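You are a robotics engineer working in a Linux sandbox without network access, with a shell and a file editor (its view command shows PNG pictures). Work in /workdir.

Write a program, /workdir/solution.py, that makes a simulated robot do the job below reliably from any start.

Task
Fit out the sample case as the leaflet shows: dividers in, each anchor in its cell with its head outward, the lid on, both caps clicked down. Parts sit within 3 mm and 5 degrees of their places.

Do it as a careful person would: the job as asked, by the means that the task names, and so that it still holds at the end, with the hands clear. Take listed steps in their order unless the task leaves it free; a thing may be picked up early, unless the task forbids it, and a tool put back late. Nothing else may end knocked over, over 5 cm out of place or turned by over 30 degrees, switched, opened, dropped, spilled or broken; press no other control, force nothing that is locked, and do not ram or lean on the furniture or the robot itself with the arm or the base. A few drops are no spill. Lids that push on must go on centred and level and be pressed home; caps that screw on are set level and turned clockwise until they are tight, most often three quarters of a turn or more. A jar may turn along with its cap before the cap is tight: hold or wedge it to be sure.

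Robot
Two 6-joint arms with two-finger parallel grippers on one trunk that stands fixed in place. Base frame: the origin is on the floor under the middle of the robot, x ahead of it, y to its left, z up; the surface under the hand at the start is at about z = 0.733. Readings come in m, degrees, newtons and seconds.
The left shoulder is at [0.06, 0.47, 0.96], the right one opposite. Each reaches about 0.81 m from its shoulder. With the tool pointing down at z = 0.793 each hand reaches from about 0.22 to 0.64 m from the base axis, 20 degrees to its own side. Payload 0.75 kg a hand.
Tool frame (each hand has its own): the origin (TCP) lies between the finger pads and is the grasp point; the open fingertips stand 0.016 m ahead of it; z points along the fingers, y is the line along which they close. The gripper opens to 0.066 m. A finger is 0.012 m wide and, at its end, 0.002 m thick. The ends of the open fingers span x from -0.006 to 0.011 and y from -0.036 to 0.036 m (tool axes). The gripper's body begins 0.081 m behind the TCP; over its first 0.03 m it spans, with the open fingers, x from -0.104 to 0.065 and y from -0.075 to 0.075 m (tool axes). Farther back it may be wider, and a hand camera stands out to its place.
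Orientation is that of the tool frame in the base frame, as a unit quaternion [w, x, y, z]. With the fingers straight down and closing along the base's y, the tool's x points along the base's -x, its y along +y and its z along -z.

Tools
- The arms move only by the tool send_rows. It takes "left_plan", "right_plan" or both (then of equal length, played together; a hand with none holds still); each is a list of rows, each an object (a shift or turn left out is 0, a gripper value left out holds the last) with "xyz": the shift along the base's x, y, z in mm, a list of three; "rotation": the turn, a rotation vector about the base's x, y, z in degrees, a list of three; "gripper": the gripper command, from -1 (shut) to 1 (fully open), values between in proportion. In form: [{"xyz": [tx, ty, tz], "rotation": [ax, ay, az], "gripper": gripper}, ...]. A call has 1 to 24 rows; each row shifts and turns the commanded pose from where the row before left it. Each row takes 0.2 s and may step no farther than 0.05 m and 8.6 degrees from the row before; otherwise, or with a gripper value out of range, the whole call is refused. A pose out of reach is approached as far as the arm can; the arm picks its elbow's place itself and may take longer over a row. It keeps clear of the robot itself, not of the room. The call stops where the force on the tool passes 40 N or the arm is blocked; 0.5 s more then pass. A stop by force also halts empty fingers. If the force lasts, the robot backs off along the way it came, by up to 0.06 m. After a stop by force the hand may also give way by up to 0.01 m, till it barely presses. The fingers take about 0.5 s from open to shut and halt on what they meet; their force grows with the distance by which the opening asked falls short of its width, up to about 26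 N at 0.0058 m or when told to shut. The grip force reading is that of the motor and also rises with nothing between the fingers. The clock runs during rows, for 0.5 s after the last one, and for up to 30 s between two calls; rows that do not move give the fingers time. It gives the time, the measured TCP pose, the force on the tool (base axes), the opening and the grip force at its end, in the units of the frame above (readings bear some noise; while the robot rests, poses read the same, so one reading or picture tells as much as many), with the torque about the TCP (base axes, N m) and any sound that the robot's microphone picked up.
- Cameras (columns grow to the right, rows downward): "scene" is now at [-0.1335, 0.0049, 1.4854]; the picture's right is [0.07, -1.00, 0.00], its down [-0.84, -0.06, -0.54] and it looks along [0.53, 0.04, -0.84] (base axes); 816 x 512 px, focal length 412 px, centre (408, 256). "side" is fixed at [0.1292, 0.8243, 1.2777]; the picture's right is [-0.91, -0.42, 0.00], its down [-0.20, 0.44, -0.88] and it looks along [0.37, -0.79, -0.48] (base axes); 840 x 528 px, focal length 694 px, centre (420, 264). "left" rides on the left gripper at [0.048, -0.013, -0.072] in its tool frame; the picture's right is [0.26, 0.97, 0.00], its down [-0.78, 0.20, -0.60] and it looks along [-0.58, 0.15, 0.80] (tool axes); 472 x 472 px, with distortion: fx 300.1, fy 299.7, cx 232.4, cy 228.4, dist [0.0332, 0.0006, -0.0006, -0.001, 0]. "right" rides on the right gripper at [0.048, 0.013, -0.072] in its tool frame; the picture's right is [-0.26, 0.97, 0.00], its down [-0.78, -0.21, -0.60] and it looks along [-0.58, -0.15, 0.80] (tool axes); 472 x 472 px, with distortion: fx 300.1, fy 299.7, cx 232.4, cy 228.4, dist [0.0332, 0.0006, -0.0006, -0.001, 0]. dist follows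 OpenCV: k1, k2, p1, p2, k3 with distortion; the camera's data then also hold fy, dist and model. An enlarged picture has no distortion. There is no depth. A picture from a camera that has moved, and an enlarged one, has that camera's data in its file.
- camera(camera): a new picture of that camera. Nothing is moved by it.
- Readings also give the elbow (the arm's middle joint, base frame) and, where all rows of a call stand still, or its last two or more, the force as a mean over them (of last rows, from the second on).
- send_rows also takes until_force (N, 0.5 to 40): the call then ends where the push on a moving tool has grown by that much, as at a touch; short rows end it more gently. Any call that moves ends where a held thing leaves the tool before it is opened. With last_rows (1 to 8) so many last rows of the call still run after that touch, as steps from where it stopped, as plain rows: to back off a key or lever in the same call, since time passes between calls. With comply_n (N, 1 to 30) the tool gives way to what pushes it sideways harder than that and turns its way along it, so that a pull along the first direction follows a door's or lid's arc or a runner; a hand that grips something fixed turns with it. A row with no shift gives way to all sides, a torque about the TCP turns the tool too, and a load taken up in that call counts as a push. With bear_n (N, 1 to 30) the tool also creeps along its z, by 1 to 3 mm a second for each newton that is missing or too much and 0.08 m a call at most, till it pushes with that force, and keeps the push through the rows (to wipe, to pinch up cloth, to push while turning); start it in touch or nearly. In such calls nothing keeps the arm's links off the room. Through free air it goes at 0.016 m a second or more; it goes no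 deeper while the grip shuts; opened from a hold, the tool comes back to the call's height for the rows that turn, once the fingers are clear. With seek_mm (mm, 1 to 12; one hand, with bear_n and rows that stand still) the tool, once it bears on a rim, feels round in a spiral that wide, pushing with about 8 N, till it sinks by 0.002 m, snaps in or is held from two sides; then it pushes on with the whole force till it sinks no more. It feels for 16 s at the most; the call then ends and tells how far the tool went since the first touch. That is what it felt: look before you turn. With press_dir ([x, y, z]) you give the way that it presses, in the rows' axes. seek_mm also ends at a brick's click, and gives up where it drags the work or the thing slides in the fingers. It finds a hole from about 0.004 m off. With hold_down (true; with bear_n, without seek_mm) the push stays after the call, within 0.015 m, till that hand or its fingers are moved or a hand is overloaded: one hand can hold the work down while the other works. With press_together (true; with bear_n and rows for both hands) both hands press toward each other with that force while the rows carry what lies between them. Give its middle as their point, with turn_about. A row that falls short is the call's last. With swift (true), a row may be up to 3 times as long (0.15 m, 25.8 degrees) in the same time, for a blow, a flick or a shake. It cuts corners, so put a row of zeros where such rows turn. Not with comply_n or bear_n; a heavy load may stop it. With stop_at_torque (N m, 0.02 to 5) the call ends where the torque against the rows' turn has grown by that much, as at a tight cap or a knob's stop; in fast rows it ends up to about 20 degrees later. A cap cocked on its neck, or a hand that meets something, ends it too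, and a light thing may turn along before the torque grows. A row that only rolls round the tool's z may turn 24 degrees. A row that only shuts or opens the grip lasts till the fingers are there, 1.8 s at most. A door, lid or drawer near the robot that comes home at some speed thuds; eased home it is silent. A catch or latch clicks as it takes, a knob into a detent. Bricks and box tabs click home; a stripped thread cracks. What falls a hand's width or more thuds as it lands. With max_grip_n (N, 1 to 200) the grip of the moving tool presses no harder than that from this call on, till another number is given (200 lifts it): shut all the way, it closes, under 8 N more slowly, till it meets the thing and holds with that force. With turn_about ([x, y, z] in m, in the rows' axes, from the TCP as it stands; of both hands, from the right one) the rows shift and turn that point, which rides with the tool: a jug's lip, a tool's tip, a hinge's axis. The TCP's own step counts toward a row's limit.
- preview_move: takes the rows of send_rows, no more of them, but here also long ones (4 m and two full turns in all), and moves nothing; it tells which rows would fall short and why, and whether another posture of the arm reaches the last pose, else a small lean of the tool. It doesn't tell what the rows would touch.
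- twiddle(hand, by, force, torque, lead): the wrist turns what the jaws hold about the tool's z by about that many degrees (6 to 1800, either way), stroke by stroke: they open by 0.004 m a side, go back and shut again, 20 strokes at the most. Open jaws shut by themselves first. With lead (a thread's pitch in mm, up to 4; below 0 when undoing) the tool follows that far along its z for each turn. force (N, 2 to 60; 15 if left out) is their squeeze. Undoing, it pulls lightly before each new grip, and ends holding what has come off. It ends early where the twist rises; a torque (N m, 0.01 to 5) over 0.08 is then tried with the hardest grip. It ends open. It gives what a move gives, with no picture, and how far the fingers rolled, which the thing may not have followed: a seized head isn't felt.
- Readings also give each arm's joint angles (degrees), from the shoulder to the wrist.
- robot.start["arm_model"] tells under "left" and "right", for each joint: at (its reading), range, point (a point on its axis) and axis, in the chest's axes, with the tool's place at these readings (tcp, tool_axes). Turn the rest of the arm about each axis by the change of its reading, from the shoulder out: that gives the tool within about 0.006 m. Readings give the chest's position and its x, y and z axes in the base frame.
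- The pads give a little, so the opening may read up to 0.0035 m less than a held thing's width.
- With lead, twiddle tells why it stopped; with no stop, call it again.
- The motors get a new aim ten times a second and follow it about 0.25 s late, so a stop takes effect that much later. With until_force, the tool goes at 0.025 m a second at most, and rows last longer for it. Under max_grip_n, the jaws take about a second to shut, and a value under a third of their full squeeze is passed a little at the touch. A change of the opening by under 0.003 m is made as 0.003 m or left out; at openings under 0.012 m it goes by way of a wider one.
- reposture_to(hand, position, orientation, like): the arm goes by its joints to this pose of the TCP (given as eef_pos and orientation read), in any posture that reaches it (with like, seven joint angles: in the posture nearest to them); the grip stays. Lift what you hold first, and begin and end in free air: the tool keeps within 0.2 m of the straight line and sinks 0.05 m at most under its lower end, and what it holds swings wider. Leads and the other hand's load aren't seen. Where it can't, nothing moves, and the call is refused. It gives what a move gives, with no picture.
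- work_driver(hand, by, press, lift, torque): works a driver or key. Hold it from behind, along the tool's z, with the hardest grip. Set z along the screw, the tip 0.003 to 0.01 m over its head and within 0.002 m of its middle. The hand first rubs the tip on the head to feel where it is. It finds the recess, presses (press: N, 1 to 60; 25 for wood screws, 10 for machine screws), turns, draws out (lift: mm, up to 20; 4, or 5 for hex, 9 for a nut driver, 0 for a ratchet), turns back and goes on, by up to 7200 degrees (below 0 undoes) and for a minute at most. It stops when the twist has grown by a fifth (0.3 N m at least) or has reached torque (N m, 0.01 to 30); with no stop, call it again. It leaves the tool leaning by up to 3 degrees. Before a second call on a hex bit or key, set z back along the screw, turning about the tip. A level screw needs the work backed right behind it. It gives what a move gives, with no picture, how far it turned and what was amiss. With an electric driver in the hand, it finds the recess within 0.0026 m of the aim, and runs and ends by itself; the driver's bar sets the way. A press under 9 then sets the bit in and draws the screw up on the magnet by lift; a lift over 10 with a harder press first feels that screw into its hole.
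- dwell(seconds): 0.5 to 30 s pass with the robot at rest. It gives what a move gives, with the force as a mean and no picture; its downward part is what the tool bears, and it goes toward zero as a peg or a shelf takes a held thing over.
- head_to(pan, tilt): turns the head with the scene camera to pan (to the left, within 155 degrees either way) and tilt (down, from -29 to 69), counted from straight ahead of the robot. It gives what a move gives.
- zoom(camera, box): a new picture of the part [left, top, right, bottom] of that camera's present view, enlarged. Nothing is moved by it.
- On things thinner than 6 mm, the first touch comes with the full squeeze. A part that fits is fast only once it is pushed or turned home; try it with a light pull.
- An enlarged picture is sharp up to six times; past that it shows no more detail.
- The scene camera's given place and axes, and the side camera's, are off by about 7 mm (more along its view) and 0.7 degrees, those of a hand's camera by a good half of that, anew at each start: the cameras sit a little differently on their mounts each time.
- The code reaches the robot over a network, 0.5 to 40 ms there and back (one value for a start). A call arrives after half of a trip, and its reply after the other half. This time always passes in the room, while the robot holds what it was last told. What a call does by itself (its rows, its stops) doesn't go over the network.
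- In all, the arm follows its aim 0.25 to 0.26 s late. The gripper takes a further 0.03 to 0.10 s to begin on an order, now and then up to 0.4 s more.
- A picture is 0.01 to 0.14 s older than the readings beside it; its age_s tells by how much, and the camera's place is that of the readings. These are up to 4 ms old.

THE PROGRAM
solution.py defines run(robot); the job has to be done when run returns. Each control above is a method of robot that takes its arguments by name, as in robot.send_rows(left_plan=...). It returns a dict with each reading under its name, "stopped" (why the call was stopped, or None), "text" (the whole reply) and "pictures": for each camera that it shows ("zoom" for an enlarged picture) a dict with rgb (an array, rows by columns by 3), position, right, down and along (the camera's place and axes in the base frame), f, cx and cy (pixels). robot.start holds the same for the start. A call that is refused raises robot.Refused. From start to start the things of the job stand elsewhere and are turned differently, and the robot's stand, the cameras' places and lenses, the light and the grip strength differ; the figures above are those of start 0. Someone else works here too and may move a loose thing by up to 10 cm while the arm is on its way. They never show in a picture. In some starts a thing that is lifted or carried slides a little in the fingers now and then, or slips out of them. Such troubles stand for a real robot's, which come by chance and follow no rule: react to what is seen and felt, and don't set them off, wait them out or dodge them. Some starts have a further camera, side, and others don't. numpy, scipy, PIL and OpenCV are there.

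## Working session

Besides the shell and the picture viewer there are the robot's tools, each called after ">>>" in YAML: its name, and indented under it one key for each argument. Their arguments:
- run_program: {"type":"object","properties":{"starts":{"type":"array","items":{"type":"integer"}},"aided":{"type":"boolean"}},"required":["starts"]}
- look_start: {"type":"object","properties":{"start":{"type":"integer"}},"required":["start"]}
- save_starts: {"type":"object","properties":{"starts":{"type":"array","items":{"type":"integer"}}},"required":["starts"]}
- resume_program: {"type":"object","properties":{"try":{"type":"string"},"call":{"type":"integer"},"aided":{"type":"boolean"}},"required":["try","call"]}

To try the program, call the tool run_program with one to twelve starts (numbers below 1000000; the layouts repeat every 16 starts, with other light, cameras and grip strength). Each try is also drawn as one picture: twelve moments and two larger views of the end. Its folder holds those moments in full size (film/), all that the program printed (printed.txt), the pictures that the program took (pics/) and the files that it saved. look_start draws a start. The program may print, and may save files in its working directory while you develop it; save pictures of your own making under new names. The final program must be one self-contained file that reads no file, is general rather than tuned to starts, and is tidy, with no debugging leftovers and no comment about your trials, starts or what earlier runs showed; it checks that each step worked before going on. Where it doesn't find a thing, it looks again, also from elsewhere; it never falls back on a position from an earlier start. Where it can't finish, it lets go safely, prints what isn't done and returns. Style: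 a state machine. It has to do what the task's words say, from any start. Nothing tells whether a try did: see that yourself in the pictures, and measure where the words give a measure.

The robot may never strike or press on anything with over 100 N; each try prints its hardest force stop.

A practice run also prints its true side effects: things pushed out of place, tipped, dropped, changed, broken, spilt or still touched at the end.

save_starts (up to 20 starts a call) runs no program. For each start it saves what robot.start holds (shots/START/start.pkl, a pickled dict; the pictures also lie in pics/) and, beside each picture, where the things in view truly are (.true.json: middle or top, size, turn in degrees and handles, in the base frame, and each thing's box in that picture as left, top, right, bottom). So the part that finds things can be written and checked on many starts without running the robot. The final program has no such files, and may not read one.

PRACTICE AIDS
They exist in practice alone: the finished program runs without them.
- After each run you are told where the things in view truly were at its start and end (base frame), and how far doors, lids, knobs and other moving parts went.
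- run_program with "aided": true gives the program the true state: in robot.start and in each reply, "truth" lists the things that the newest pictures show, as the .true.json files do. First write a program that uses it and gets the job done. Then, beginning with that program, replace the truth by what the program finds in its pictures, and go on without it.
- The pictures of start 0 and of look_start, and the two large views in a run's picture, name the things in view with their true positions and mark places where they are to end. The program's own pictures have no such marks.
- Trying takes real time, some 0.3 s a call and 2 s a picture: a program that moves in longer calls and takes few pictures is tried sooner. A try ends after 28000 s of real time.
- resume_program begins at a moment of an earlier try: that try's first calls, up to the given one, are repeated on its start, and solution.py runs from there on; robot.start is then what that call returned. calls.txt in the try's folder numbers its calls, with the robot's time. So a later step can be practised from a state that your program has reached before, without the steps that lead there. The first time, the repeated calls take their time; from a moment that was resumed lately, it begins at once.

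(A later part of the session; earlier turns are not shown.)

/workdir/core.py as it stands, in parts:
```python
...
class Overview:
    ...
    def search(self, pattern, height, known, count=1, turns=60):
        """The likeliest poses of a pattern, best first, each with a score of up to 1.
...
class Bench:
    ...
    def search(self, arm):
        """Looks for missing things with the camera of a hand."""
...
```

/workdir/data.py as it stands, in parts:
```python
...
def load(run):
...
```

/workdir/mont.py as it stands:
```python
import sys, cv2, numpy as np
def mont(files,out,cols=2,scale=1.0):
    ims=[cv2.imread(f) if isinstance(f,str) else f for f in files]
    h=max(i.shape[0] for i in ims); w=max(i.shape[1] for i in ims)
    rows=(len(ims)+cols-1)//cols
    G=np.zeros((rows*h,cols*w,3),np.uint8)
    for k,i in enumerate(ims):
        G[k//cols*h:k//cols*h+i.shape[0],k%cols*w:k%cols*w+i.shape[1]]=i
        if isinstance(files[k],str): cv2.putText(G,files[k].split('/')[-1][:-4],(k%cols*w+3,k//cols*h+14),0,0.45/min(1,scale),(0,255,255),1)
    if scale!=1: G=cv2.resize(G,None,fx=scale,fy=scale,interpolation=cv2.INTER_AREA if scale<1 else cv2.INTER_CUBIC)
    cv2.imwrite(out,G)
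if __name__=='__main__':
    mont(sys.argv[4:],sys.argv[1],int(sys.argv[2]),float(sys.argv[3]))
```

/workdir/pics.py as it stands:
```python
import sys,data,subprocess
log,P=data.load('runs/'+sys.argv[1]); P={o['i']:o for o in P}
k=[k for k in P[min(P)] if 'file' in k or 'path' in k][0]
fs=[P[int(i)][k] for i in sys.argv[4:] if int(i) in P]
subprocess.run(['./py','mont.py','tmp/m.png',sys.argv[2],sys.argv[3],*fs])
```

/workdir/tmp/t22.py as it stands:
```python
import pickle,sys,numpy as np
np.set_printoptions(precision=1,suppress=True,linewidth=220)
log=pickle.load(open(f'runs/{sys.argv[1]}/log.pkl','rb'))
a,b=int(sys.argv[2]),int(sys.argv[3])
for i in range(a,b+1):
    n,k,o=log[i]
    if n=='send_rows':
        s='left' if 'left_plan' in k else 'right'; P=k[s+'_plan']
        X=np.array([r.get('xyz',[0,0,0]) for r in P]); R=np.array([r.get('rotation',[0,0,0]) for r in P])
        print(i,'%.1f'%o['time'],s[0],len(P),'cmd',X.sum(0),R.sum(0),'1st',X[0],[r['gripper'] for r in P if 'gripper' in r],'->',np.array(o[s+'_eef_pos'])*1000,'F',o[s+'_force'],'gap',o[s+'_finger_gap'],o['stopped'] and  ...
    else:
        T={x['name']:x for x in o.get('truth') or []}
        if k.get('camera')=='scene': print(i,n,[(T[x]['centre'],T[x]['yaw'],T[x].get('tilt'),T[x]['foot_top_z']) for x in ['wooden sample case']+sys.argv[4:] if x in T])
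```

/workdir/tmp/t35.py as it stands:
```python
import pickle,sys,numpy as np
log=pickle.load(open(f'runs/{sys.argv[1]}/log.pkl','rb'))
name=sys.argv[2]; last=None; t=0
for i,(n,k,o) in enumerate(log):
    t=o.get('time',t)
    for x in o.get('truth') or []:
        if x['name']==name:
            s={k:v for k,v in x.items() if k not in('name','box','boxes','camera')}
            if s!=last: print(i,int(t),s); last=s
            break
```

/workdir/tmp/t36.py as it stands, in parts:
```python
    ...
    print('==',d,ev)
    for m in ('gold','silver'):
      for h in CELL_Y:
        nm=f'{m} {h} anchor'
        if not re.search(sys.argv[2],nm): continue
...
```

```bash
cd /workdir && sed -i "s/for m in ('gold','silver'):/for m in CELL_X:/; s/nm=f'{m} {h} anchor'/nm=f'{METAL_NAME[m]} {h} anchor'/" tmp/t36.py; ./py tmp/t36.py 024 hook; ./py tmp/t36.py 022 hook;./py tmp/t36.py 023 hook; ./py tmp/t36.py 025 eye | grep -v ==
```

```text
== runs/024_start1 [(1355, 'SEAT lid right'), (1378, 'SEAT lid right'), (1497, 'SEAT first cap'), (1568, 'CLICKED first cap'), (1647, 'CLICKED second cap')]
   gold hook a 529:-4/-13 755:-1/-6 862:0/-3 866:1/0 1113:-5/-39 1241:-2/-18 1245:-1/-8 1249:1/0
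   silver hook 725:1/-1 726:3/-12 924:4/-18 1013:5/-31 1181:1/-9 1185:1/-5 1189:0/0 1470:6/-35
== runs/024_start11 [(1520, 'SEAT lid right'), (1631, 'SEAT first cap'), (1702, 'CLICKED first cap'), (1781, 'CLICKED second cap')]
   gold hook a 503:-3/-14 751:-2/-129 755:-5/-122 759:-3/-122 763:-5/-122 766:-3/-122 769:-5/-122 771:-3/-122 774:-5/-122 775:-3/-112 777:-5/-122 1046:-3/-112 1050:-5/-112 1274:-1/-90 1572:-6/-102
   silver hook 708:4/-14 824:4/-22 866:5/-31 1177:3/-22 1181:1/-12 1185:0/-5 1189:-1/0 1245:5/-31 1456:2/-14 1460:-1/0 1468:2/-19 1472:5/-35 1502:2/-14 1506:0/-2 1510:0/0 1572:5/-35
== runs/024_start3 []
   gold hook a 
   silver hook 
== runs/024_start4 [(1370, 'SEAT lid right')]
   gold hook a 477:-3/-13 670:-4/-19 745:-5/-31 1018:-3/-20 1022:-1/-9 1026:1/0 1086:-5/-31 1187:-1/-8 1191:-5/-31 1313:-3/-22 1317:1/0 1325:0/-3 1329:1/0 1391:-4/-28 1421:-4/-39 1615:-6/-35
   silver hook 712:0/0 745:0/-3 746:2/-12 816:4/-12 936:1/-1 983:4/-14 1058:5/-22 1090:6/-31 1243:3/-19 1247:2/-11 1251:6/-31 1349:3/-19 1353:0/0 1357:1/-5 1361:0/0 1391:6/-35
== runs/024_start6 [(1327, 'SEAT lid right'), (1414, 'SEAT first cap'), (1488, 'CLICKED first cap'), (1550, 'CLICKED second cap')]
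   gold hook a 466:-6/-26 653:-6/-51 933:-3/-18 937:-2/-5 941:-1/-2 1402:-7/-44
   silver hook 621:3/-16 838:3/-24 864:5/-26 1080:3/-22 1084:1/-10 1088:4/-28 1172:2/-20 1176:0/-8 1180:-1/0 1402:5/-35
== runs/024_start7 [(1224, 'SEAT lid right'), (1271, 'SEAT first cap'), (1360, 'CLICKED first cap'), (1430, 'CLICKED second cap')]
   gold hook a 523:-3/-18 703:-4/-26 996:0/-9 1000:-5/-31 1093:-2/-20 1097:-5/-31 1161:-2/-20 1165:-1/-15 1173:-5/-31 1206:-1/-16 1210:0/-6 1214:1/0
   silver hook 703:0/0 738:3/-11 741:0/0 742:3/-13 921:0/0 1021:4/-18 1096:5/-26 1121:3/-18 1125:1/-5 1129:0/0
== runs/024_start8 [(1286, 'SEAT lid right'), (1324, 'SEAT first cap'), (1395, 'CLICKED first cap'), (1465, 'CLICKED second cap')]
   gold hook a 465:-4/-11 634:0/0 635:-3/-14 790:-4/-22 862:-5/-31 1065:-3/-24 1073:1/-6 1088:2/-2 1089:0/-9 1316:-1/-14
   silver hook 634:4/-16 862:5/-24 1005:2/-16 1009:5/-31 1109:3/-19 1113:-1/-1 1121:1/-8 1125:6/-31 1192:2/-12 1200:1/-4 1204:0/0 1312:6/-31
== runs/024_start9 [(1373, 'SEAT lid right'), (1428, 'SEAT first cap'), (1487, 'CLICKED first cap'), (1582, 'CLICKED second cap')]
   gold hook a 455:-4/-12 488:-5/-22 619:-6/-31 940:-4/-31 944:-1/-7 948:-5/-39 1154:-4/-24 1158:-1/-5 1162:0/0 1250:-6/-39 1310:-4/-26 1314:-6/-39 1345:-2/-13 1349:1/2 1353:0/0 1413:-6/-35
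   silver hook 619:-1/0 652:3/-17 837:3/-26 841:5/-26 1086:3/-22 1090:-1/-3 1094:-1/0 1098:2/-17 1102:4/-31 1277:1/-13 1281:-1/-7 1285:-2/0 1413:4/-31
== runs/022_start0 [(1287, 'SEAT lid right'), (1367, 'SEAT first cap'), (1448, 'CLICKED first cap'), (1480, 'CLICKED first cap'), (1515, 'CLICKED first cap')]
   gold hook a 587:-1/0 637:-2/-3 638:-4/-12 776:-5/-19 812:-1/-10 921:-6/-58 1020:-1/-7 1278:-1/-4 1331:-1/-2
   silver hook 776:1/0 812:4/-12 1127:1/0 1335:4/-17 1443:5/-26
== runs/022_start2 []
   gold hook a 524:-4/-13 558:-5/-26 649:-5/-39 855:-7/-31 859:-6/-44
   silver hook 745:3/-12 855:2/-20 859:2/-13
== runs/022_start3 [(1333, 'SEAT lid right'), (1379, 'SEAT first cap'), (1471, 'CLICKED first cap'), (1504, 'CLICKED first cap')]
   gold hook a 547:-1/-1 548:-3/-12 591:-5/-26 662:-6/-39 740:0/-5 741:0/-3 882:-5/-39 996:1/-1 1375:-6/-102
   silver hook 740:1/-4 741:3/-12 1091:0/0 1363:4/-18 1375:4/-28
== runs/022_start5 []
   gold hook a 499:-1/0 529:-3/-12 649:-4/-19 682:-1/-10 784:-5/-58
   silver hook 649:0/0 721:3/-13
== runs/022_start7 []
   gold hook a 512:-3/-16 516:-5/9
   silver hook 
== runs/022_start9 []
   gold hook a 500:-1/1 501:-2/-6 502:-1/-3 503:-1/0 504:-3/-12 622:-4/-18 653:-4/-26 657:-6/-24 671:-6/-35 673:-5/-141
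   silver hook 
== runs/023_start10 [(170, 'SEAT lid right'), (213, 'SEAT lid left'), (262, 'SEAT lid left'), (342, 'SEAT lid left'), (387, 'SEAT lid left'), (435, 'SEAT lid left')]
   gold hook a 
   silver hook 
== runs/023_start3 [(201, 'SEAT lid right'), (249, 'SEAT lid left'), (302, 'SEAT lid left'), (345, 'SEAT lid left'), (408, 'SEAT lid left'), (462, 'SEAT lid left'), (519, 'SEAT lid left')]
   gold hook a 
   silver hook 
== runs/023_start4 []
   gold hook a 
   silver hook 
== runs/023_start8 [(167, 'SEAT lid right'), (215, 'SEAT lid left'), (320, 'SEAT lid left'), (385, 'SEAT lid left'), (452, 'SEAT lid left'), (511, 'SEAT lid left')]
   gold hook a 
   silver hook 
   gold eye an 488:0/0 649:0/2
   silver eye  692:0/0 727:-1/3
   gold eye an 439:-1/-1 633:-1/-3
   silver eye  633:-3/15 929:-1/6 933:0/0
   gold eye an 599:-2/-9 635:-2/-6 1041:0/4 1045:-1/0
   silver eye  835:3/-18 1086:-1/0 1090:1/-9 1094:-1/0 1564:0/-2
   gold eye an 435:0/2
   silver eye  627:2/-9 821:0/2 825:0/0
   gold eye an 1568:0/0 1707:0/-2 1751:1/2 1872:0/0
   silver eye  1786:3/-15 1988:0/0
   gold eye an 509:4/18 681:-1/-6
   silver eye  710:3/-15 909:2/-10 941:0/0
   gold eye an 505:-1/0 617:0/2
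   silver eye  693:-5/19 749:-3/14 1006:4/-13 1010:0/0
   gold eye an 505:3/15 904:3/11 908:0/0
   silver eye  715:-4/18 776:-1/3
   gold eye an 437:-1/0
   silver eye  656:0/0 749:0/2
   gold eye an 462:4/22 722:-1/4
   silver eye  648:3/-17 829:-1/3
   gold eye an 631:0/0 713:-1/-2 807:0/0
   silver eye  862:-3/11
   gold eye an 445:3/18 492:4/26 821:1/9 825:-1/0 1366:2/12
   silver eye  634:-1/0 1366:2/-5
```

```bash
cd /workdir && grep -nE "Setback|SEAT |ASIDE|LAID|SLIDE|SURVEY" runs/025_start122/printed.txt | cut -c1-170 | head -50; ./py tmp/t35.py 025_start122 "silver dome anchor" | cut -c1-200 | head -20
```

```text
3:  26   15 SURVEY missing [] case [472.  13.] -97 False -97.0
24:  65   99 SURVEY missing [] case [473.  13.] -97 True -97.0
25:  65   99 ASIDE gold stud anchor left [292. 150.  10.] [4. 0.] [390. 270.  10.] roll 0
42:  86  127 LAID gold stud anchor [ 0.3 -2.3 -0.   0.  -0.   0.1]
43:  86  127 ASIDE first cap left [280.   3.   9.] [-0. -0.] [410. 500.   0.] roll 0
66: 115  170 LAID first cap [-2.1 -0.4 -0.   0.  -0.   0. ]
68: 126  176 SURVEY missing [] case [473.  13.] -97 True -97.0
69: 126  176 SLIDE right [ 21. -92.  35.] 11 [(473.0, 13.0, -97), (353.0, 30.0, -87)]
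92: 175  227 SURVEY missing [] case [350.  30.] -87 True -87.0
93: 175  227 SEAT cross divider right [-0.  0.] roll -0
127: 220  276 SEAT long divider 1 right [ 0. -0.] roll -0
156: 261  328 SEAT long divider 2 right [ 0. -0.] roll -0
191: 306  378 SEAT long divider 3 right [ 0. -0.] roll -0
220:Setback: the case is not where it was.
223: 358  430 SURVEY missing ['gold hook anchor', 'silver dome anchor'] case [360. 242.] -79 True -79.0
236: 371  479 SLIDE left [-114.   33.   34.] 11 [(360.0, 242.0, -79), (353.0, 30.0, -89)]
260: 426  571 SURVEY missing ['silver dome anchor'] case [352.  27.] -89 True -89.0
280: 458  635 SURVEY missing ['silver dome anchor'] case [352.  27.] -89 True -89.0
281: 458  635 SEAT long divider 3 right [ 0. -1.] roll -1
322: 521  718 SEAT long divider 4 right [20. -0.] roll -0
366: 585  784 SEAT gold eye anchor left [4. 1.] roll 1
402: 635  851 SEAT gold hook anchor left [ 3. 26.] roll -48
434:Setback: the left arm stopped: out of reach.
439: 689  909 SURVEY missing ['silver dome anchor'] case [352.  28.] -89 True -88.0
440: 689  909 SEAT gold hook anchor left [-5. -0.] roll -75
459: 717  955 SEAT gold dome anchor left [ 12. -28.] roll -0
479: 746  997 SEAT gold stud anchor left [4. 0.] roll 0
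506: 784 1042 SEAT gold countersunk anchor left [3. 0.] roll 0
525: 811 1077 SEAT silver eye anchor left [14. -2.] roll 2
563: 866 1149 ASIDE silver hook anchor left [546. 209.  11.] [ 1. 25.] [480. 230.  11.] roll 1
582: 890 1189 LAID silver hook anchor [ 0.2  0.6  0.7 -6.4 -0.5  0.4]
583: 890 1189 SEAT silver hook anchor left [ 13. -18.] roll -56
641: 973 1343 SURVEY missing ['silver dome anchor'] case [352.  28.] -88 True -88.0
648: 980 1364 SEAT silver dome anchor left [13.  0.] roll -0
651:Setback: the silver dome anchor is not where it was.
656: 997 1377 SURVEY missing ['silver dome anchor'] case [352.  28.] -88 True -88.0
697:1050 1481 SURVEY missing ['silver dome anchor'] case [352.  28.] -88 True -88.0
0 0 {'centre': [0.332, 0.269, 0.736], 'size': [0.024, 0.024, 0.098], 'yaw': -99.0, 'tilt': 86, 'foot_top_z': [0.721, 0.751]}
339 417 {'centre': [-0.207, 0.261, 0.006], 'size': [0.024, 0.024, 0.098], 'yaw': -47.0, 'tilt': 86, 'foot_top_z': [-0.013, 0.026]}
341 417 {'centre': [-0.207, 0.262, 0.006], 'size': [0.024, 0.024, 0.098], 'yaw': -47.0, 'tilt': 86, 'foot_top_z': [-0.013, 0.026]}
342 419 {'centre': [-0.209, 0.263, 0.006], 'size': [0.024, 0.024, 0.098], 'yaw': -45.0, 'tilt': 86, 'foot_top_z': [-0.014, 0.027]}
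```

```bash
cd /workdir && sed -n 188,224p runs/025_start122/printed.txt | cut -c1-200; ./py tmp/t22.py 025_start122 322 346 "red cross divider" | cut -c1-260
```

```text
 303  378   go [333.   3.  67.] miss [ 0.5  1.   0.1  0.3 -0.  -0.1]
 306  378 look r long divider 2 0.96 0.94 0.97 0.98 0.99 0.99 dh [0.3 0.  0.  0.  0.1 0.2]
 306  378 SEATED long divider 2 [-0.   0.4 -0.  -0.  -0.2  0. ] true [ 1.1  0.9 -0.5] roll -0
 306  378 SEAT long divider 3 right [ 0. -0.] roll -0
 307  381   go [333.   4.  81.] miss [-0.5 -0.  -1.5  0.   0.2  0.1]
 308  385   go [ 328. -353.   72.] miss [-2.2  1.5 -0.5  0.2  0.3  0.4]
 310  385 look r long divider 3 0.92 0.97 0.00 0.96 0.97 0.00 dh [-0.1  0.2  1.1  0.1 -0.3 -0. ]
 311  387   go [ 328. -352.   64.] miss [-0.3  1.1 -0.3 -0.   0.   0.1]
 313  387 look r long divider 3 0.94 0.97 0.00 0.96 0.97 0.00 dh [-0.1  0.4  0.4  0.1 -0.   0. ]
 314  390   go [ 328. -352.   40.] miss [-0.9  0.5 -0.5 -0.1  0.3  0. ]
 315  391   go [ 328. -352.   40.] miss [ 1.1  0.5  2.4  0.4 -0.2  0.2]
 316  392   go [ 328. -352.   40.] miss [ 0.6 -0.7 -0.9 -0.  -0.1 -0.4]
 317  394   go [ 328. -352.   40.] miss [ 1.   0.4  1.4  0.2 -0.2  0.1]
 319  394 look r long divider 3 0.97 0.97 0.00 0.96 0.96 0.00 dh [-0.1  0.3 -0.5 -0.  -0.1  0. ]
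 320  395   go [ 328. -352.   40.] miss [-0.4 -0.4 -1.3 -0.1  0.  -0.1]
 321  397   go [ 328. -352.   40.] miss [ 0.5  0.6  0.8  0.1 -0.1  0.3]
 322  398   go [ 328. -352.   40.] miss [-1.  -0.1 -1.1 -0.1  0.2  0. ]
 323  399   go [ 328. -352.   40.] miss [ 0.5  0.2  1.4 -0.  -0.2  0.2]
 325  399 look r long divider 3 0.97 0.96 0.00 0.97 0.96 0.00 dh [ 0.2 -0.2  0.1 -0.   0.  -0.1]
 326  401   go [ 328. -352.   40.] miss [-1.9 -1.  -1.2 -0.2  0.4  0.3]
 327  402   go [ 328. -352.   40.] miss [ 1.4  0.   1.6  0.1 -0.5 -0.5]
 328  404   go [ 328. -352.   40.] miss [-0.4 -0.  -1.   0.1  0.1 -0.1]
 329  405   go [ 328. -352.   40.] miss [ 0.4  0.2  1.9  0.  -0.1 -0.5]
 331  405 look r long divider 3 0.97 0.97 0.00 0.97 0.96 0.00 dh [ 0.2  0.2 -0.1 -0.   0.1  0.1]
 332  407   go [ 328. -352.   40.] miss [-0.2  0.3 -1.6 -0.   0.3 -0. ]
 333  408   go [ 328. -352.   40.] miss [ 0.7  0.2  0.3 -0.  -0.2 -0. ]
 335  408 look r long divider 3 0.97 0.97 0.00 0.96 0.96 0.00 dh [-0.1 -0.1  0.2  0.  -0.1 -0. ]
 336  410   gap 0 -> 1.9 29.3
 337  411   go [ 328. -352.   66.] miss [ 1.6  0.3  1.1  0.  -0.4  0.1]
 338  413   go [ 330. -352.   97.] miss [0.6 0.5 0.7 0.1 0.2 0.1]
 339  417    SOUND heard: thud, thud
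 339  417   go [370. -14.  80.] miss [  4.8 -10.4  -1.9  -1.3   0.2  -0.7]
Setback: the case is not where it was.
 342  420   go [375. -24. 113.] miss [-0.3 -0.3 -1.2  0.   0.   0.2]
 344  430   go [ 290. -520.  300.] miss [-1.8  1.7  2.3 -0.2 -0.3  0.1]
 358  430 SURVEY missing ['gold hook anchor', 'silver dome anchor'] case [360. 242.] -79 True -79.0
 359  456   go [290. 519. 301.] miss [ 0.3  0.2 -1.6  0.   0.4 -0. ]
322 398.0 r 4 cmd [-9.9 -4.7 -9.9] [-0.9  1.9 -0.5] 1st [-9.7 -4.4 -9.5] [] -> [ 332.9 -352.3  764.6] F [2.0, 1.2, 4.6] gap 0.016 None
323 399.3 r 4 cmd [10.7  3.6 10. ] [ 1.  -2.   0.2] 1st [7.2 2.2 8.3] [] -> [ 334.4 -352.   767.1] F [-2.3, -1.3, -4.5] gap 0.016 None
325 zoom [([0.354, 0.028, 0.751], -87.0, 0, [0.726, 0.776]), ([0.354, 0.028, 0.746], 3.0, 0, [0.732, 0.761])]
326 401.1 r 4 cmd [-7.4 -3.  -9.2] [-0.7  1.7  0.1] 1st [-7.5 -1.8 -8.4] [] -> [ 331.9 -353.   764.3] F [-5.0, -0.4, 3.3] gap 0.016 None
327 402.4 r 4 cmd [7.3 4.6 9. ] [ 0.8 -1.8 -0.4] 1st [6.3 4.1 8.3] [] -> [ 335.2 -351.9  767.1] F [0.6, -1.2, -6.0] gap 0.016 None
328 403.8 r 4 cmd [-5.  -2.1 -8. ] [-0.7  1.5  0.7] 1st [-4.3 -2.  -7.2] [] -> [ 333.3 -352.   764.5] F [-6.9, -1.7, 3.0] gap 0.016 None
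329 405.1 r 4 cmd [4.  2.8 7.8] [ 0.5 -1.4 -0.2] 1st [1.3 0.4 6.1] [] -> [ 334.2 -351.8  767.4] F [-0.7, -1.0, -5.3] gap 0.016 None
331 zoom [([0.354, 0.028, 0.751], -87.0, 0, [0.726, 0.776]), ([0.354, 0.028, 0.746], 3.0, 0, [0.732, 0.761])]
332 406.8 r 4 cmd [ -9.4  -6.6 -10.1] [-0.8  1.9  0. ] 1st [-9.5 -5.4 -9.2] [] -> [ 333.3 -351.9  764.1] F [1.8, 1.5, 3.9] gap 0.016 None
333 408.1 r 4 cmd [4.  2.7 7.8] [ 0.5 -1.4 -0.2] 1st [3.9 2.9 7. ] [] -> [ 334.3 -351.9  766. ] F [6.8, 2.6, -5.6] gap 0.016 None
335 zoom [([0.354, 0.028, 0.751], -87.0, 0, [0.726, 0.776]), ([0.354, 0.028, 0.746], 3.0, 0, [0.732, 0.761])]
336 409.5 r 2 cmd [0 0 0] [0 0 0] 1st [0 0 0] [-1.0] -> [ 334. -352.  766.] F [5.4, 1.8, 0.2] gap 0.0019 None
337 411.4 r 7 cmd [ 5.6  1.8 27.8] [ 0.1 -0.9 -0.1] 1st [2.8 1.3 3.8] [] -> [ 335.8 -352.2  792.1] F [0.5, -0.6, -6.4] gap 0.0019 None
338 413.0 r 5 cmd [ 1.1 -0.5 31.6] [-0.1 -0.5  0.2] 1st [1.4 0.2 8.8] [] -> [ 336.7 -352.4  822.9] F [-1.7, 1.4, -7.2] gap 0.0019 None
339 417.1 r 18 cmd [ 31.5 338.4 -20.2] [-0.1  0.7 -3.6] 1st [-2.5  4.5 -7. ] [] -> [380.9 -24.4 803.8] F [-6.3, -13.9, 4.4] gap 0.0019 None
341 zoom [([0.365, 0.239, 0.751], -79.0, 0, [0.726, 0.776]), ([0.365, 0.239, 0.746], 11.0, 0, [0.732, 0.761])]
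342 419.6 r 8 cmd [ 9.  -6.1 51.4] [ 0.6 -1.1 -0.4] 1st [ 9.7 -4.7 18.7] [] -> [380.7 -24.9 837.6] F [0.7, 0.9, -5.1] gap 0.0019 None
343 425.1 r 24 cmd [ -48.  -268.2   80.2] [-4.9  2.6 82.7] 1st [ -2.   -2.7 -10.3] [] -> [ 335.7 -283.7  936.5] F [7.8, 5.7, -1.1] gap 0.0019 None
344 430.2 r 23 cmd [ -41.2 -243.    91.7] [-3.4  2.8 76. ] 1st [ -3.3 -18.6   6.3] [] -> [ 292.9 -526.3 1027.8] F [-1.8, 1.2, -6.0] gap 0.0019 None
345 zoom [([0.365, 0.24, 0.751], -79.0, 0, [0.726, 0.776]), ([0.365, 0.239, 0.746], 11.0, 0, [0.732, 0.761])]
346 zoom [([0.365, 0.24, 0.751], -79.0, 0, [0.726, 0.776]), ([0.365, 0.239, 0.746], 11.0, 0, [0.732, 0.761])]
```

```bash
cd /workdir && cat > tmp/t37.py <<'EOF'
import pickle,sys,re
log=pickle.load(open(f'runs/{sys.argv[1]}/log.pkl','rb'))
for i in map(int,sys.argv[3:]):
    n,k,o=log[i]; print('--',i,n,k.get('camera'),o.get('time'),o.get('heard'))
    for x in o.get('truth') or []:
        if re.search(sys.argv[2],x['name']): print('   ',x['name'],x['centre'],x['yaw'],x.get('tilt'),x['foot_top_z'])
EOF
./py tmp/t37.py 025_start122 "white|case|hook|dome" 335 338 339 341; ./py - <<'EOF'
import pickle,numpy as np
np.set_printoptions(precision=1,suppress=True,linewidth=200)
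log=pickle.load(open('runs/025_start122/log.pkl','rb'))
P=log[339][1]['right_plan']; print(np.cumsum([r.get('xyz',[0,0,0]) for r in P],0).T); print(log[339][2]['text'][:900])
EOF
./py pics.py 025_start122 3 0.8 334 340 341
```

```text
-- 335 zoom scene None None
    wooden sample case [0.354, 0.028, 0.751] -87.0 0 [0.726, 0.776]
    white long divider [0.301, 0.025, 0.746] -87.0 0 [0.732, 0.761]
    white long divider [0.337, 0.026, 0.746] -87.0 0 [0.732, 0.761]
    white long divider [0.33, -0.309, 0.749] -84.0 0 [0.735, 0.764]
    white long divider [0.355, -0.307, 0.749] -84.0 0 [0.735, 0.764]
    gold dome anchor [0.696, 0.27, 0.736] -76.0 86 [0.721, 0.751]
    gold hook anchor [0.47, 0.243, 0.737] 97.0 85 [0.721, 0.753]
    silver dome anchor [0.332, 0.269, 0.736] -99.0 86 [0.721, 0.751]
    silver hook anchor [0.55, 0.207, 0.737] -98.0 85 [0.721, 0.753]
-- 338 send_rows None 413.0 None
    wooden sample case [0.354, 0.028, 0.751] -87.0 0 [0.726, 0.776]
    white long divider [0.301, 0.025, 0.746] -87.0 0 [0.732, 0.761]
    white long divider [0.337, 0.026, 0.746] -87.0 0 [0.732, 0.761]
    white long divider [0.332, -0.308, 0.806] -84.0 1 [0.792, 0.821]
    white long divider [0.357, -0.307, 0.749] -84.0 0 [0.735, 0.764]
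    gold dome anchor [0.696, 0.27, 0.736] -76.0 86 [0.721, 0.751]
    gold hook anchor [0.47, 0.243, 0.737] 97.0 85 [0.721, 0.753]
    silver dome anchor [0.332, 0.269, 0.736] -99.0 86 [0.721, 0.751]
    silver hook anchor [0.55, 0.207, 0.737] -98.0 85 [0.721, 0.753]
-- 339 send_rows None 417.1 thud, thud
    wooden sample case [0.365, 0.239, 0.751] -79.0 0 [0.726, 0.776]
    white long divider [0.312, 0.228, 0.746] -79.0 0 [0.732, 0.761]
    white long divider [0.347, 0.235, 0.746] -79.0 0 [0.732, 0.761]
    white long divider [0.379, 0.009, 0.767] -87.0 14 [0.725, 0.808]
    white long divider [0.356, -0.307, 0.749] -84.0 0 [0.735, 0.764]
    gold dome anchor [0.696, 0.27, 0.736] -76.0 86 [0.721, 0.751]
    gold hook anchor [0.473, 0.244, 0.737] 168.0 85 [0.718, 0.757]
    silver dome anchor [-0.207, 0.261, 0.006] -47.0 86 [-0.013, 0.026]
    silver hook anchor [0.55, 0.207, 0.737] -98.0 85 [0.721, 0.753]
-- 341 zoom scene None None
    wooden sample case [0.365, 0.239, 0.751] -79.0 0 [0.726, 0.776]
    white long divider [0.312, 0.228, 0.746] -79.0 0 [0.732, 0.761]
    white long divider [0.347, 0.235, 0.746] -79.0 0 [0.732, 0.761]
    white long divider [0.379, 0.009, 0.767] -87.0 14 [0.725, 0.808]
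    white long divider [0.356, -0.307, 0.749] -84.0 0 [0.735, 0.764]
    gold dome anchor [0.696, 0.27, 0.736] -76.0 86 [0.721, 0.751]
    gold hook anchor [0.473, 0.244, 0.737] 168.0 85 [0.718, 0.757]
    silver dome anchor [-0.207, 0.262, 0.006] -47.0 86 [-0.013, 0.026]
    silver hook anchor [0.55, 0.207, 0.737] -98.0 85 [0.721, 0.753]
[[ -2.5  -1.    1.2   4.2   7.7  11.6  15.7  19.7  23.5  26.9  29.7  31.8  33.1  33.5  31.5  31.5  31.5  31.5]
 [  4.5  17.   37.5  64.7  97.2 133.4 171.4 209.3 245.3 277.5 304.3 324.5 336.9 341.1 338.3 338.4 338.4 338.4]
 [ -7.   -6.9  -6.7  -6.3  -5.8  -5.1  -4.3  -3.4  -2.3  -1.3  -0.4   0.3   0.8   1.  -11.7 -20.2 -20.2 -20.2]]
time: 417.1
left_eef_pos: [0.2934, 0.5175, 1.0277]
left_orientation: [0.011, 0.588, 0.809, -0.001]
left_force: [2.0, -0.1, -3.2]
left_mean force: [0.67, -1.03, -3.63]
left_wrist_torque: [-0.03, -0.11, 0.12]
left_finger_gap: 0.0659
left_finger_force: 0.0
left_joint angles: [-12.3, -23.1, 0.0, 119.2, 1.0, 83.1, -84.5]
left_elbow: [-0.0019, 0.4571, 1.2592]
right_eef_pos: [0.3809, -0.0244, 0.8038]
right_orientation: [0.026, 0.699, 0.714, -0.003]
right_force: [-6.3, -13.9, 4.4]
right_mean force: [-5.93, -13.7, 4.34]
right_wrist_torque: [-0.05, 0.19, 0.16]
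right_finger_gap: 0.0019
right_finger_force: 29.1
right_joint angles: [55.3, 50.6, 0.0, 59.1, -3.0, 71.2, 144.9]
right_elbow: [0.214, -0.248, 1.104]
right joints allow a turn about the tool's z of: [30.0, -320.0]
chest position: [-0.0, -0.0002, 0.9599]
chest axes: [[1.0, 0.0, 0.0], [0.0, 1.0, 0.0001], [0.0, -0.0001, 1.0]]
head pan, tilt: [-0
```

View /workdir/tmp/m.png

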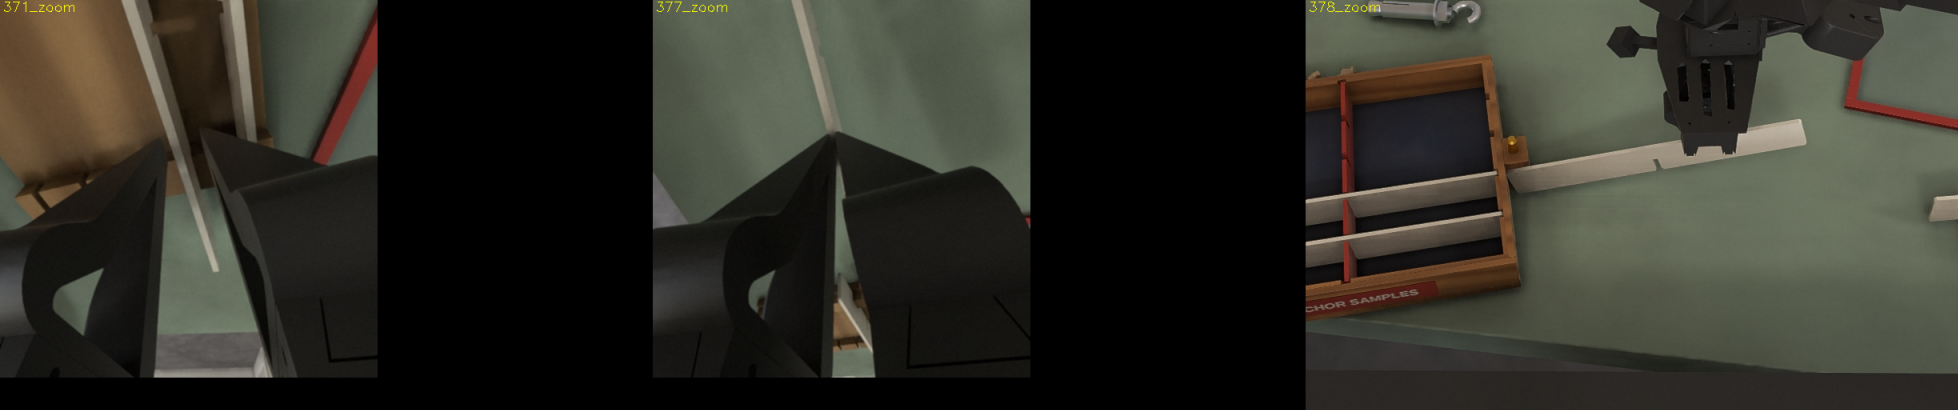

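```bash
cd /workdir && cat tmp/t24.py; ./py tmp/t24.py 025 | cut -c1-200 | head -50; sed -n 224,300p runs/025_start122/printed.txt | grep -v " go " | cut -c1-200
```

```text
import re,sys,glob,numpy as np
for d in sorted(glob.glob('runs/%s*'%sys.argv[1])):
    last=None;name=None;out=[]
    for l in open(d+'/printed.txt'):
        m=re.match(r'\s*(\d+)\s+(\d+) look (\w) ([a-z ]+\d?) .*grip \[(.*)\]',l)
        if 'gap 0 ->' in l: last=np.zeros(6)
        if m:
            g=np.array(m[5].split(),float)
            if last is not None and np.any(np.abs(g-last)>[2,2,2.5,4,3,4]): out.append(f'{m[1]} {m[4]} {(g-last).round(1)}')
            last=g
    print(d,*out,sep='\n   ')
runs/025_start112
runs/025_start113
   101 first cap [ 0.4  0.1 -0.7 -0.  24.8  0.2]
runs/025_start114
   355 cross divider [-0.2 -1.   0.4 -0.3 -4.3 -0.6]
   585 gold eye anchor [-0.7  0.6  1.2  0.5 -4.5  0.2]
   1633 second cap [-2.5  0.2 -1.3 -0.1  0.3  0. ]
runs/025_start115
   83 gold stud anchor [-2.2 -0.7  2.2 -0.2 -0.6 -0.3]
   523 gold dome anchor [ 0.4 -0.   2.6 -0.   0.6  0. ]
   1366 second cap [ 0.4  0.   0.7  0.  -6.5  0. ]
runs/025_start116
   261 cross divider [ 2.4  1.3  3.5  1.2  0.3 -0.4]
   315 cross divider [-0.3  0.   0.4 -0.7 -5.3 -0.1]
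   446 cross divider [-0.2  0.   0.5 -0.5 -5.1 -0.2]
   452 cross divider [-2.8  0.3 -6.4  0.6 -3.5 -0.1]
   474 cross divider [-0.2 -0.1  0.2  0.2 -6.4 -0.1]
   1222 cross divider [ 7.4  0.  -6.4 -2.  -0.6 -0.2]
   1308 long divider 1 [ 0.2 -0.9  3.6  1.4  2.3 -1.4]
   1356 long divider 2 [ 0.4 -0.8  3.9  1.2  2.1 -1.2]
   1418 long divider 3 [ 0.4 -0.8  4.3  1.4  1.5 -1.3]
   1497 long divider 4 [-0.1 -0.7  3.2  1.7  1.5 -1. ]
runs/025_start117
   307 long divider 1 [ 2.9 -0.6  0.1  0.6  0.4 -0. ]
   312 long divider 1 [-2.5  0.   0.3 -0.3  0.  -0.1]
   1262 first cap [ 0.5 -0.3 -0.5 -0.   6.9 -0.1]
runs/025_start118
   152 second cap [-0.  -0.1 -0.4  0.  14.9 -0.1]
   1589 second cap [ 0.  -0.2 -3.4  0.  25.2 -0.1]
   1597 second cap [ 1.2 -0.1 -1.2  0.   6.5  0. ]
   1601 second cap [ -0.5  -0.2   0.9   0.  -15.3   0. ]
runs/025_start119
   417 long divider 4 [-0.1 -1.   1.8 -0.7 -3.4 -0.5]
runs/025_start120
   772 silver stud anchor [-0.2  0.2  3.3  0.1 -1.1 -0.1]
   805 silver countersunk anchor [ 0.3  0.8  2.1  0.3 -3.3 -0.1]
   1258 lid [-1.7 -0.1  4.4  0.8  0.7 -0.4]
runs/025_start121
runs/025_start122
   256 long divider 1 [-4.3  0.   0.   0.1 -0.2  0. ]
   464 long divider 3 [-5.8  0.1 10.9  0.7 -9.   0.5]
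   471 long divider 3 [ 0.6  0.2  0.3 -1.   5.9 -0.1]
runs/025_start123
 362  462 SEARCH left missing ['gold hook anchor', 'silver dome anchor']
 365  466 SEARCH left missing ['gold hook anchor', 'silver dome anchor']
 368  471 SEARCH left missing ['gold hook anchor', 'silver dome anchor']
 371  479 SEARCH left missing ['silver dome anchor']
 371  479 SLIDE left [-114.   33.   34.] 11 [(360.0, 242.0, -79), (353.0, 30.0, -89)]
 377  488 look l case 0.87 0.93 0.00 0.76 0.95 0.00 dh [-0.7  0.  -0.3 -0.2  0.3  0.1]
 382  505 look l case 0.79 0.93 0.00 0.69 0.95 0.00 dh [-0.  -0.1  0.3  0.   0.1  0. ]
 383  522   gap 0 -> 7.8 29.1
 407  549   gap 26 -> 25.6 0.1
 411  551 look l case 0.94 0.94 0.00 0.92 0.95 0.00 dh [ 0.8 -0.  -0.5 -0.1  0.2 -0.2]
 426  571 SURVEY missing ['silver dome anchor'] case [352.  27.] -89 True -89.0
 430  596 SEARCH left missing ['silver dome anchor']
 433  601 SEARCH left missing ['silver dome anchor']
 436  605 SEARCH left missing ['silver dome anchor']
 439  613 SEARCH left missing ['silver dome anchor']
 442  619 SEARCH left missing ['silver dome anchor']
 445  626 SEARCH left missing ['silver dome anchor']
 458  635 SURVEY missing ['silver dome anchor'] case [352.  27.] -89 True -89.0
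 458  635 SEAT long divider 3 right [ 0. -1.] roll -1
 464  664 look r long divider 3 0.98 0.95 0.97 0.98 0.99 0.98 dh [ 0.6 -0.8 -0.5  0.1  0.3 -0. ] grip [-5.8  0.1 10.9  0.7 -9.   0.5]
 471  672 look r long divider 3 0.96 0.96 0.96 0.78 1.00 1.00 dh [ 0.1  0.3  0.  -0.2 -0.1  0.1] grip [-5.2  0.3 11.2 -0.3 -3.1  0.4]
 475  675 look r long divider 3 0.97 0.96 0.96 0.90 1.00 1.00 dh [-0.1  0.   0.1  0.1  0.1 -0.1] grip [-5.4  0.3 11.3 -0.3 -3.   0.4]
 479  679 look r long divider 3 0.97 0.96 0.97 0.99 1.00 0.97 dh [-0.  -0.1 -0.   0.2 -0.  -0. ] grip [-5.3  0.2 11.3 -0.  -2.6  0.5]
 479  679   sink (32.0, 25.0) [ 2.1  0.8 29.8  0.7  0.8 26. ]
 483  682 look r long divider 3 0.97 0.96 0.96 0.87 0.99 0.99 dh [-0.   0.1 -0.1 -0.1 -0.   0.1] grip [-5.3  0.2 11.2  0.  -2.6  0.4]
 487  686 look r long divider 3 0.98 0.96 0.96 0.98 1.00 0.98 dh [ 0.1  0.2  0.1  0.1  0.  -0. ] grip [-5.   0.3 11.2 -0.3 -1.6  0.4]
 487  686   sink (32.0, 25.0) [ 2.3 -0.4 29.7  0.4 -0.4 24.8]
```

```bash
cd /workdir && grep -nE "Setback|SEAT |ASIDE|LAID|SLIDE|SURVEY" runs/025_start116/printed.txt | cut -c1-170 | head -42
```

```text
3:  26   14 SURVEY missing [] case [548. -27.] -80 False 100.0
24:  65   98 SURVEY missing [] case [548. -27.] 100 True 100.0
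25:  65   98 ASIDE silver dome anchor left [375. 140.  10.] [4. 0.] [380. 450.  10.] roll 0
40:  84  133 LAID silver dome anchor [ 0.2 -0.1 -0.  -0.   0.  -0.3]
41:  84  133 ASIDE first cap right [ 359. -119.    9.] [-0.  0.] [ 370. -500.    0.] roll -0
51:Setback: the right hand has not got hold of the first cap.
54: 110  174 SURVEY missing [] case [548. -27.] 100 True 100.0
55: 110  174 ASIDE first cap right [376. -41.   9.] [0. 0.] [ 380. -500.    0.] roll 0
62:Setback: the right hand has not got hold of the first cap.
65: 131  208 SURVEY missing [] case [548. -27.] 100 True 100.0
66: 131  208 ASIDE first cap left [376. -11.   9.] [10. -0.] [400. 230.   0.] roll 0
81: 152  253 LAID first cap [0.2 0.1 0.  0.  0.  0. ]
82: 152  253 ASIDE second cap left [360.   4.   9.] [ 5. -0.] [340. 220.   0.] roll 0
101: 175  282 LAID second cap [ 0.2 -0.1  0.   0.  -0.  -0. ]
103: 186  292 SURVEY missing [] case [548. -27.] 100 True 100.0
104: 186  292 SLIDE left [77. 92. 35.] 11 [(548.0, -27.0, 100), (369.0, 30.0, 90)]
132: 242  351 SURVEY missing [] case [367.  30.] 90 True 90.0
133: 242  351 SEAT cross divider right [ 0. -0.] roll -0
244:Setback: the cross divider does not go in.
247: 422  619 SURVEY missing [] case [367.  30.] 90 True 90.0
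248: 422  619 SEAT cross divider right [0. 0.] roll -3
349:Setback: the cross divider does not go in.
352: 595  897 SURVEY missing [] case [364.  30.] 90 True 90.0
353: 595  897 SEAT cross divider right [0. 0.] roll -3
454:Setback: the cross divider does not go in.
457: 758 1155 SURVEY missing [] case [364.  30.] 90 True 90.0
458: 758 1155 SEAT cross divider right [0. 0.] roll -3
554:Setback: the cross divider does not go in.
557: 914 1397 SURVEY missing [] case [364.  30.] 90 True 90.0
558: 914 1397 SEAT cross divider right [0. 0.] roll -3
647:Setback: the cross divider does not go in.
650:1062 1621 SURVEY missing [] case [364.  30.] 90 True 90.0
651:1062 1621 SEAT cross divider right [-0.  0.] roll -3
747:Setback: the cross divider does not go in.
750:1217 1852 SURVEY missing [] case [364.  30.] 90 True 90.0
751:1217 1852 ASIDE cross divider right [ 278. -554.  275.] [-0.  0.] [ 450. -520.    0.] roll -2
761:1230 1881 LAID cross divider [ 1.7 -0.2 -0.  -0.9  0.  -0.5]
762:1230 1881 SEAT cross divider right [20. -1.] roll -1
804:1292 1953 SEAT long divider 1 right [ 0. -0.] roll -0
838:1342 2019 SEAT long divider 2 right [ 0. -0.] roll -0
876:1395 2079 SEAT long divider 3 right [-0. -0.] roll -0
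937:1483 2171 SEAT long divider 4 right [20. -0.] roll -0
```

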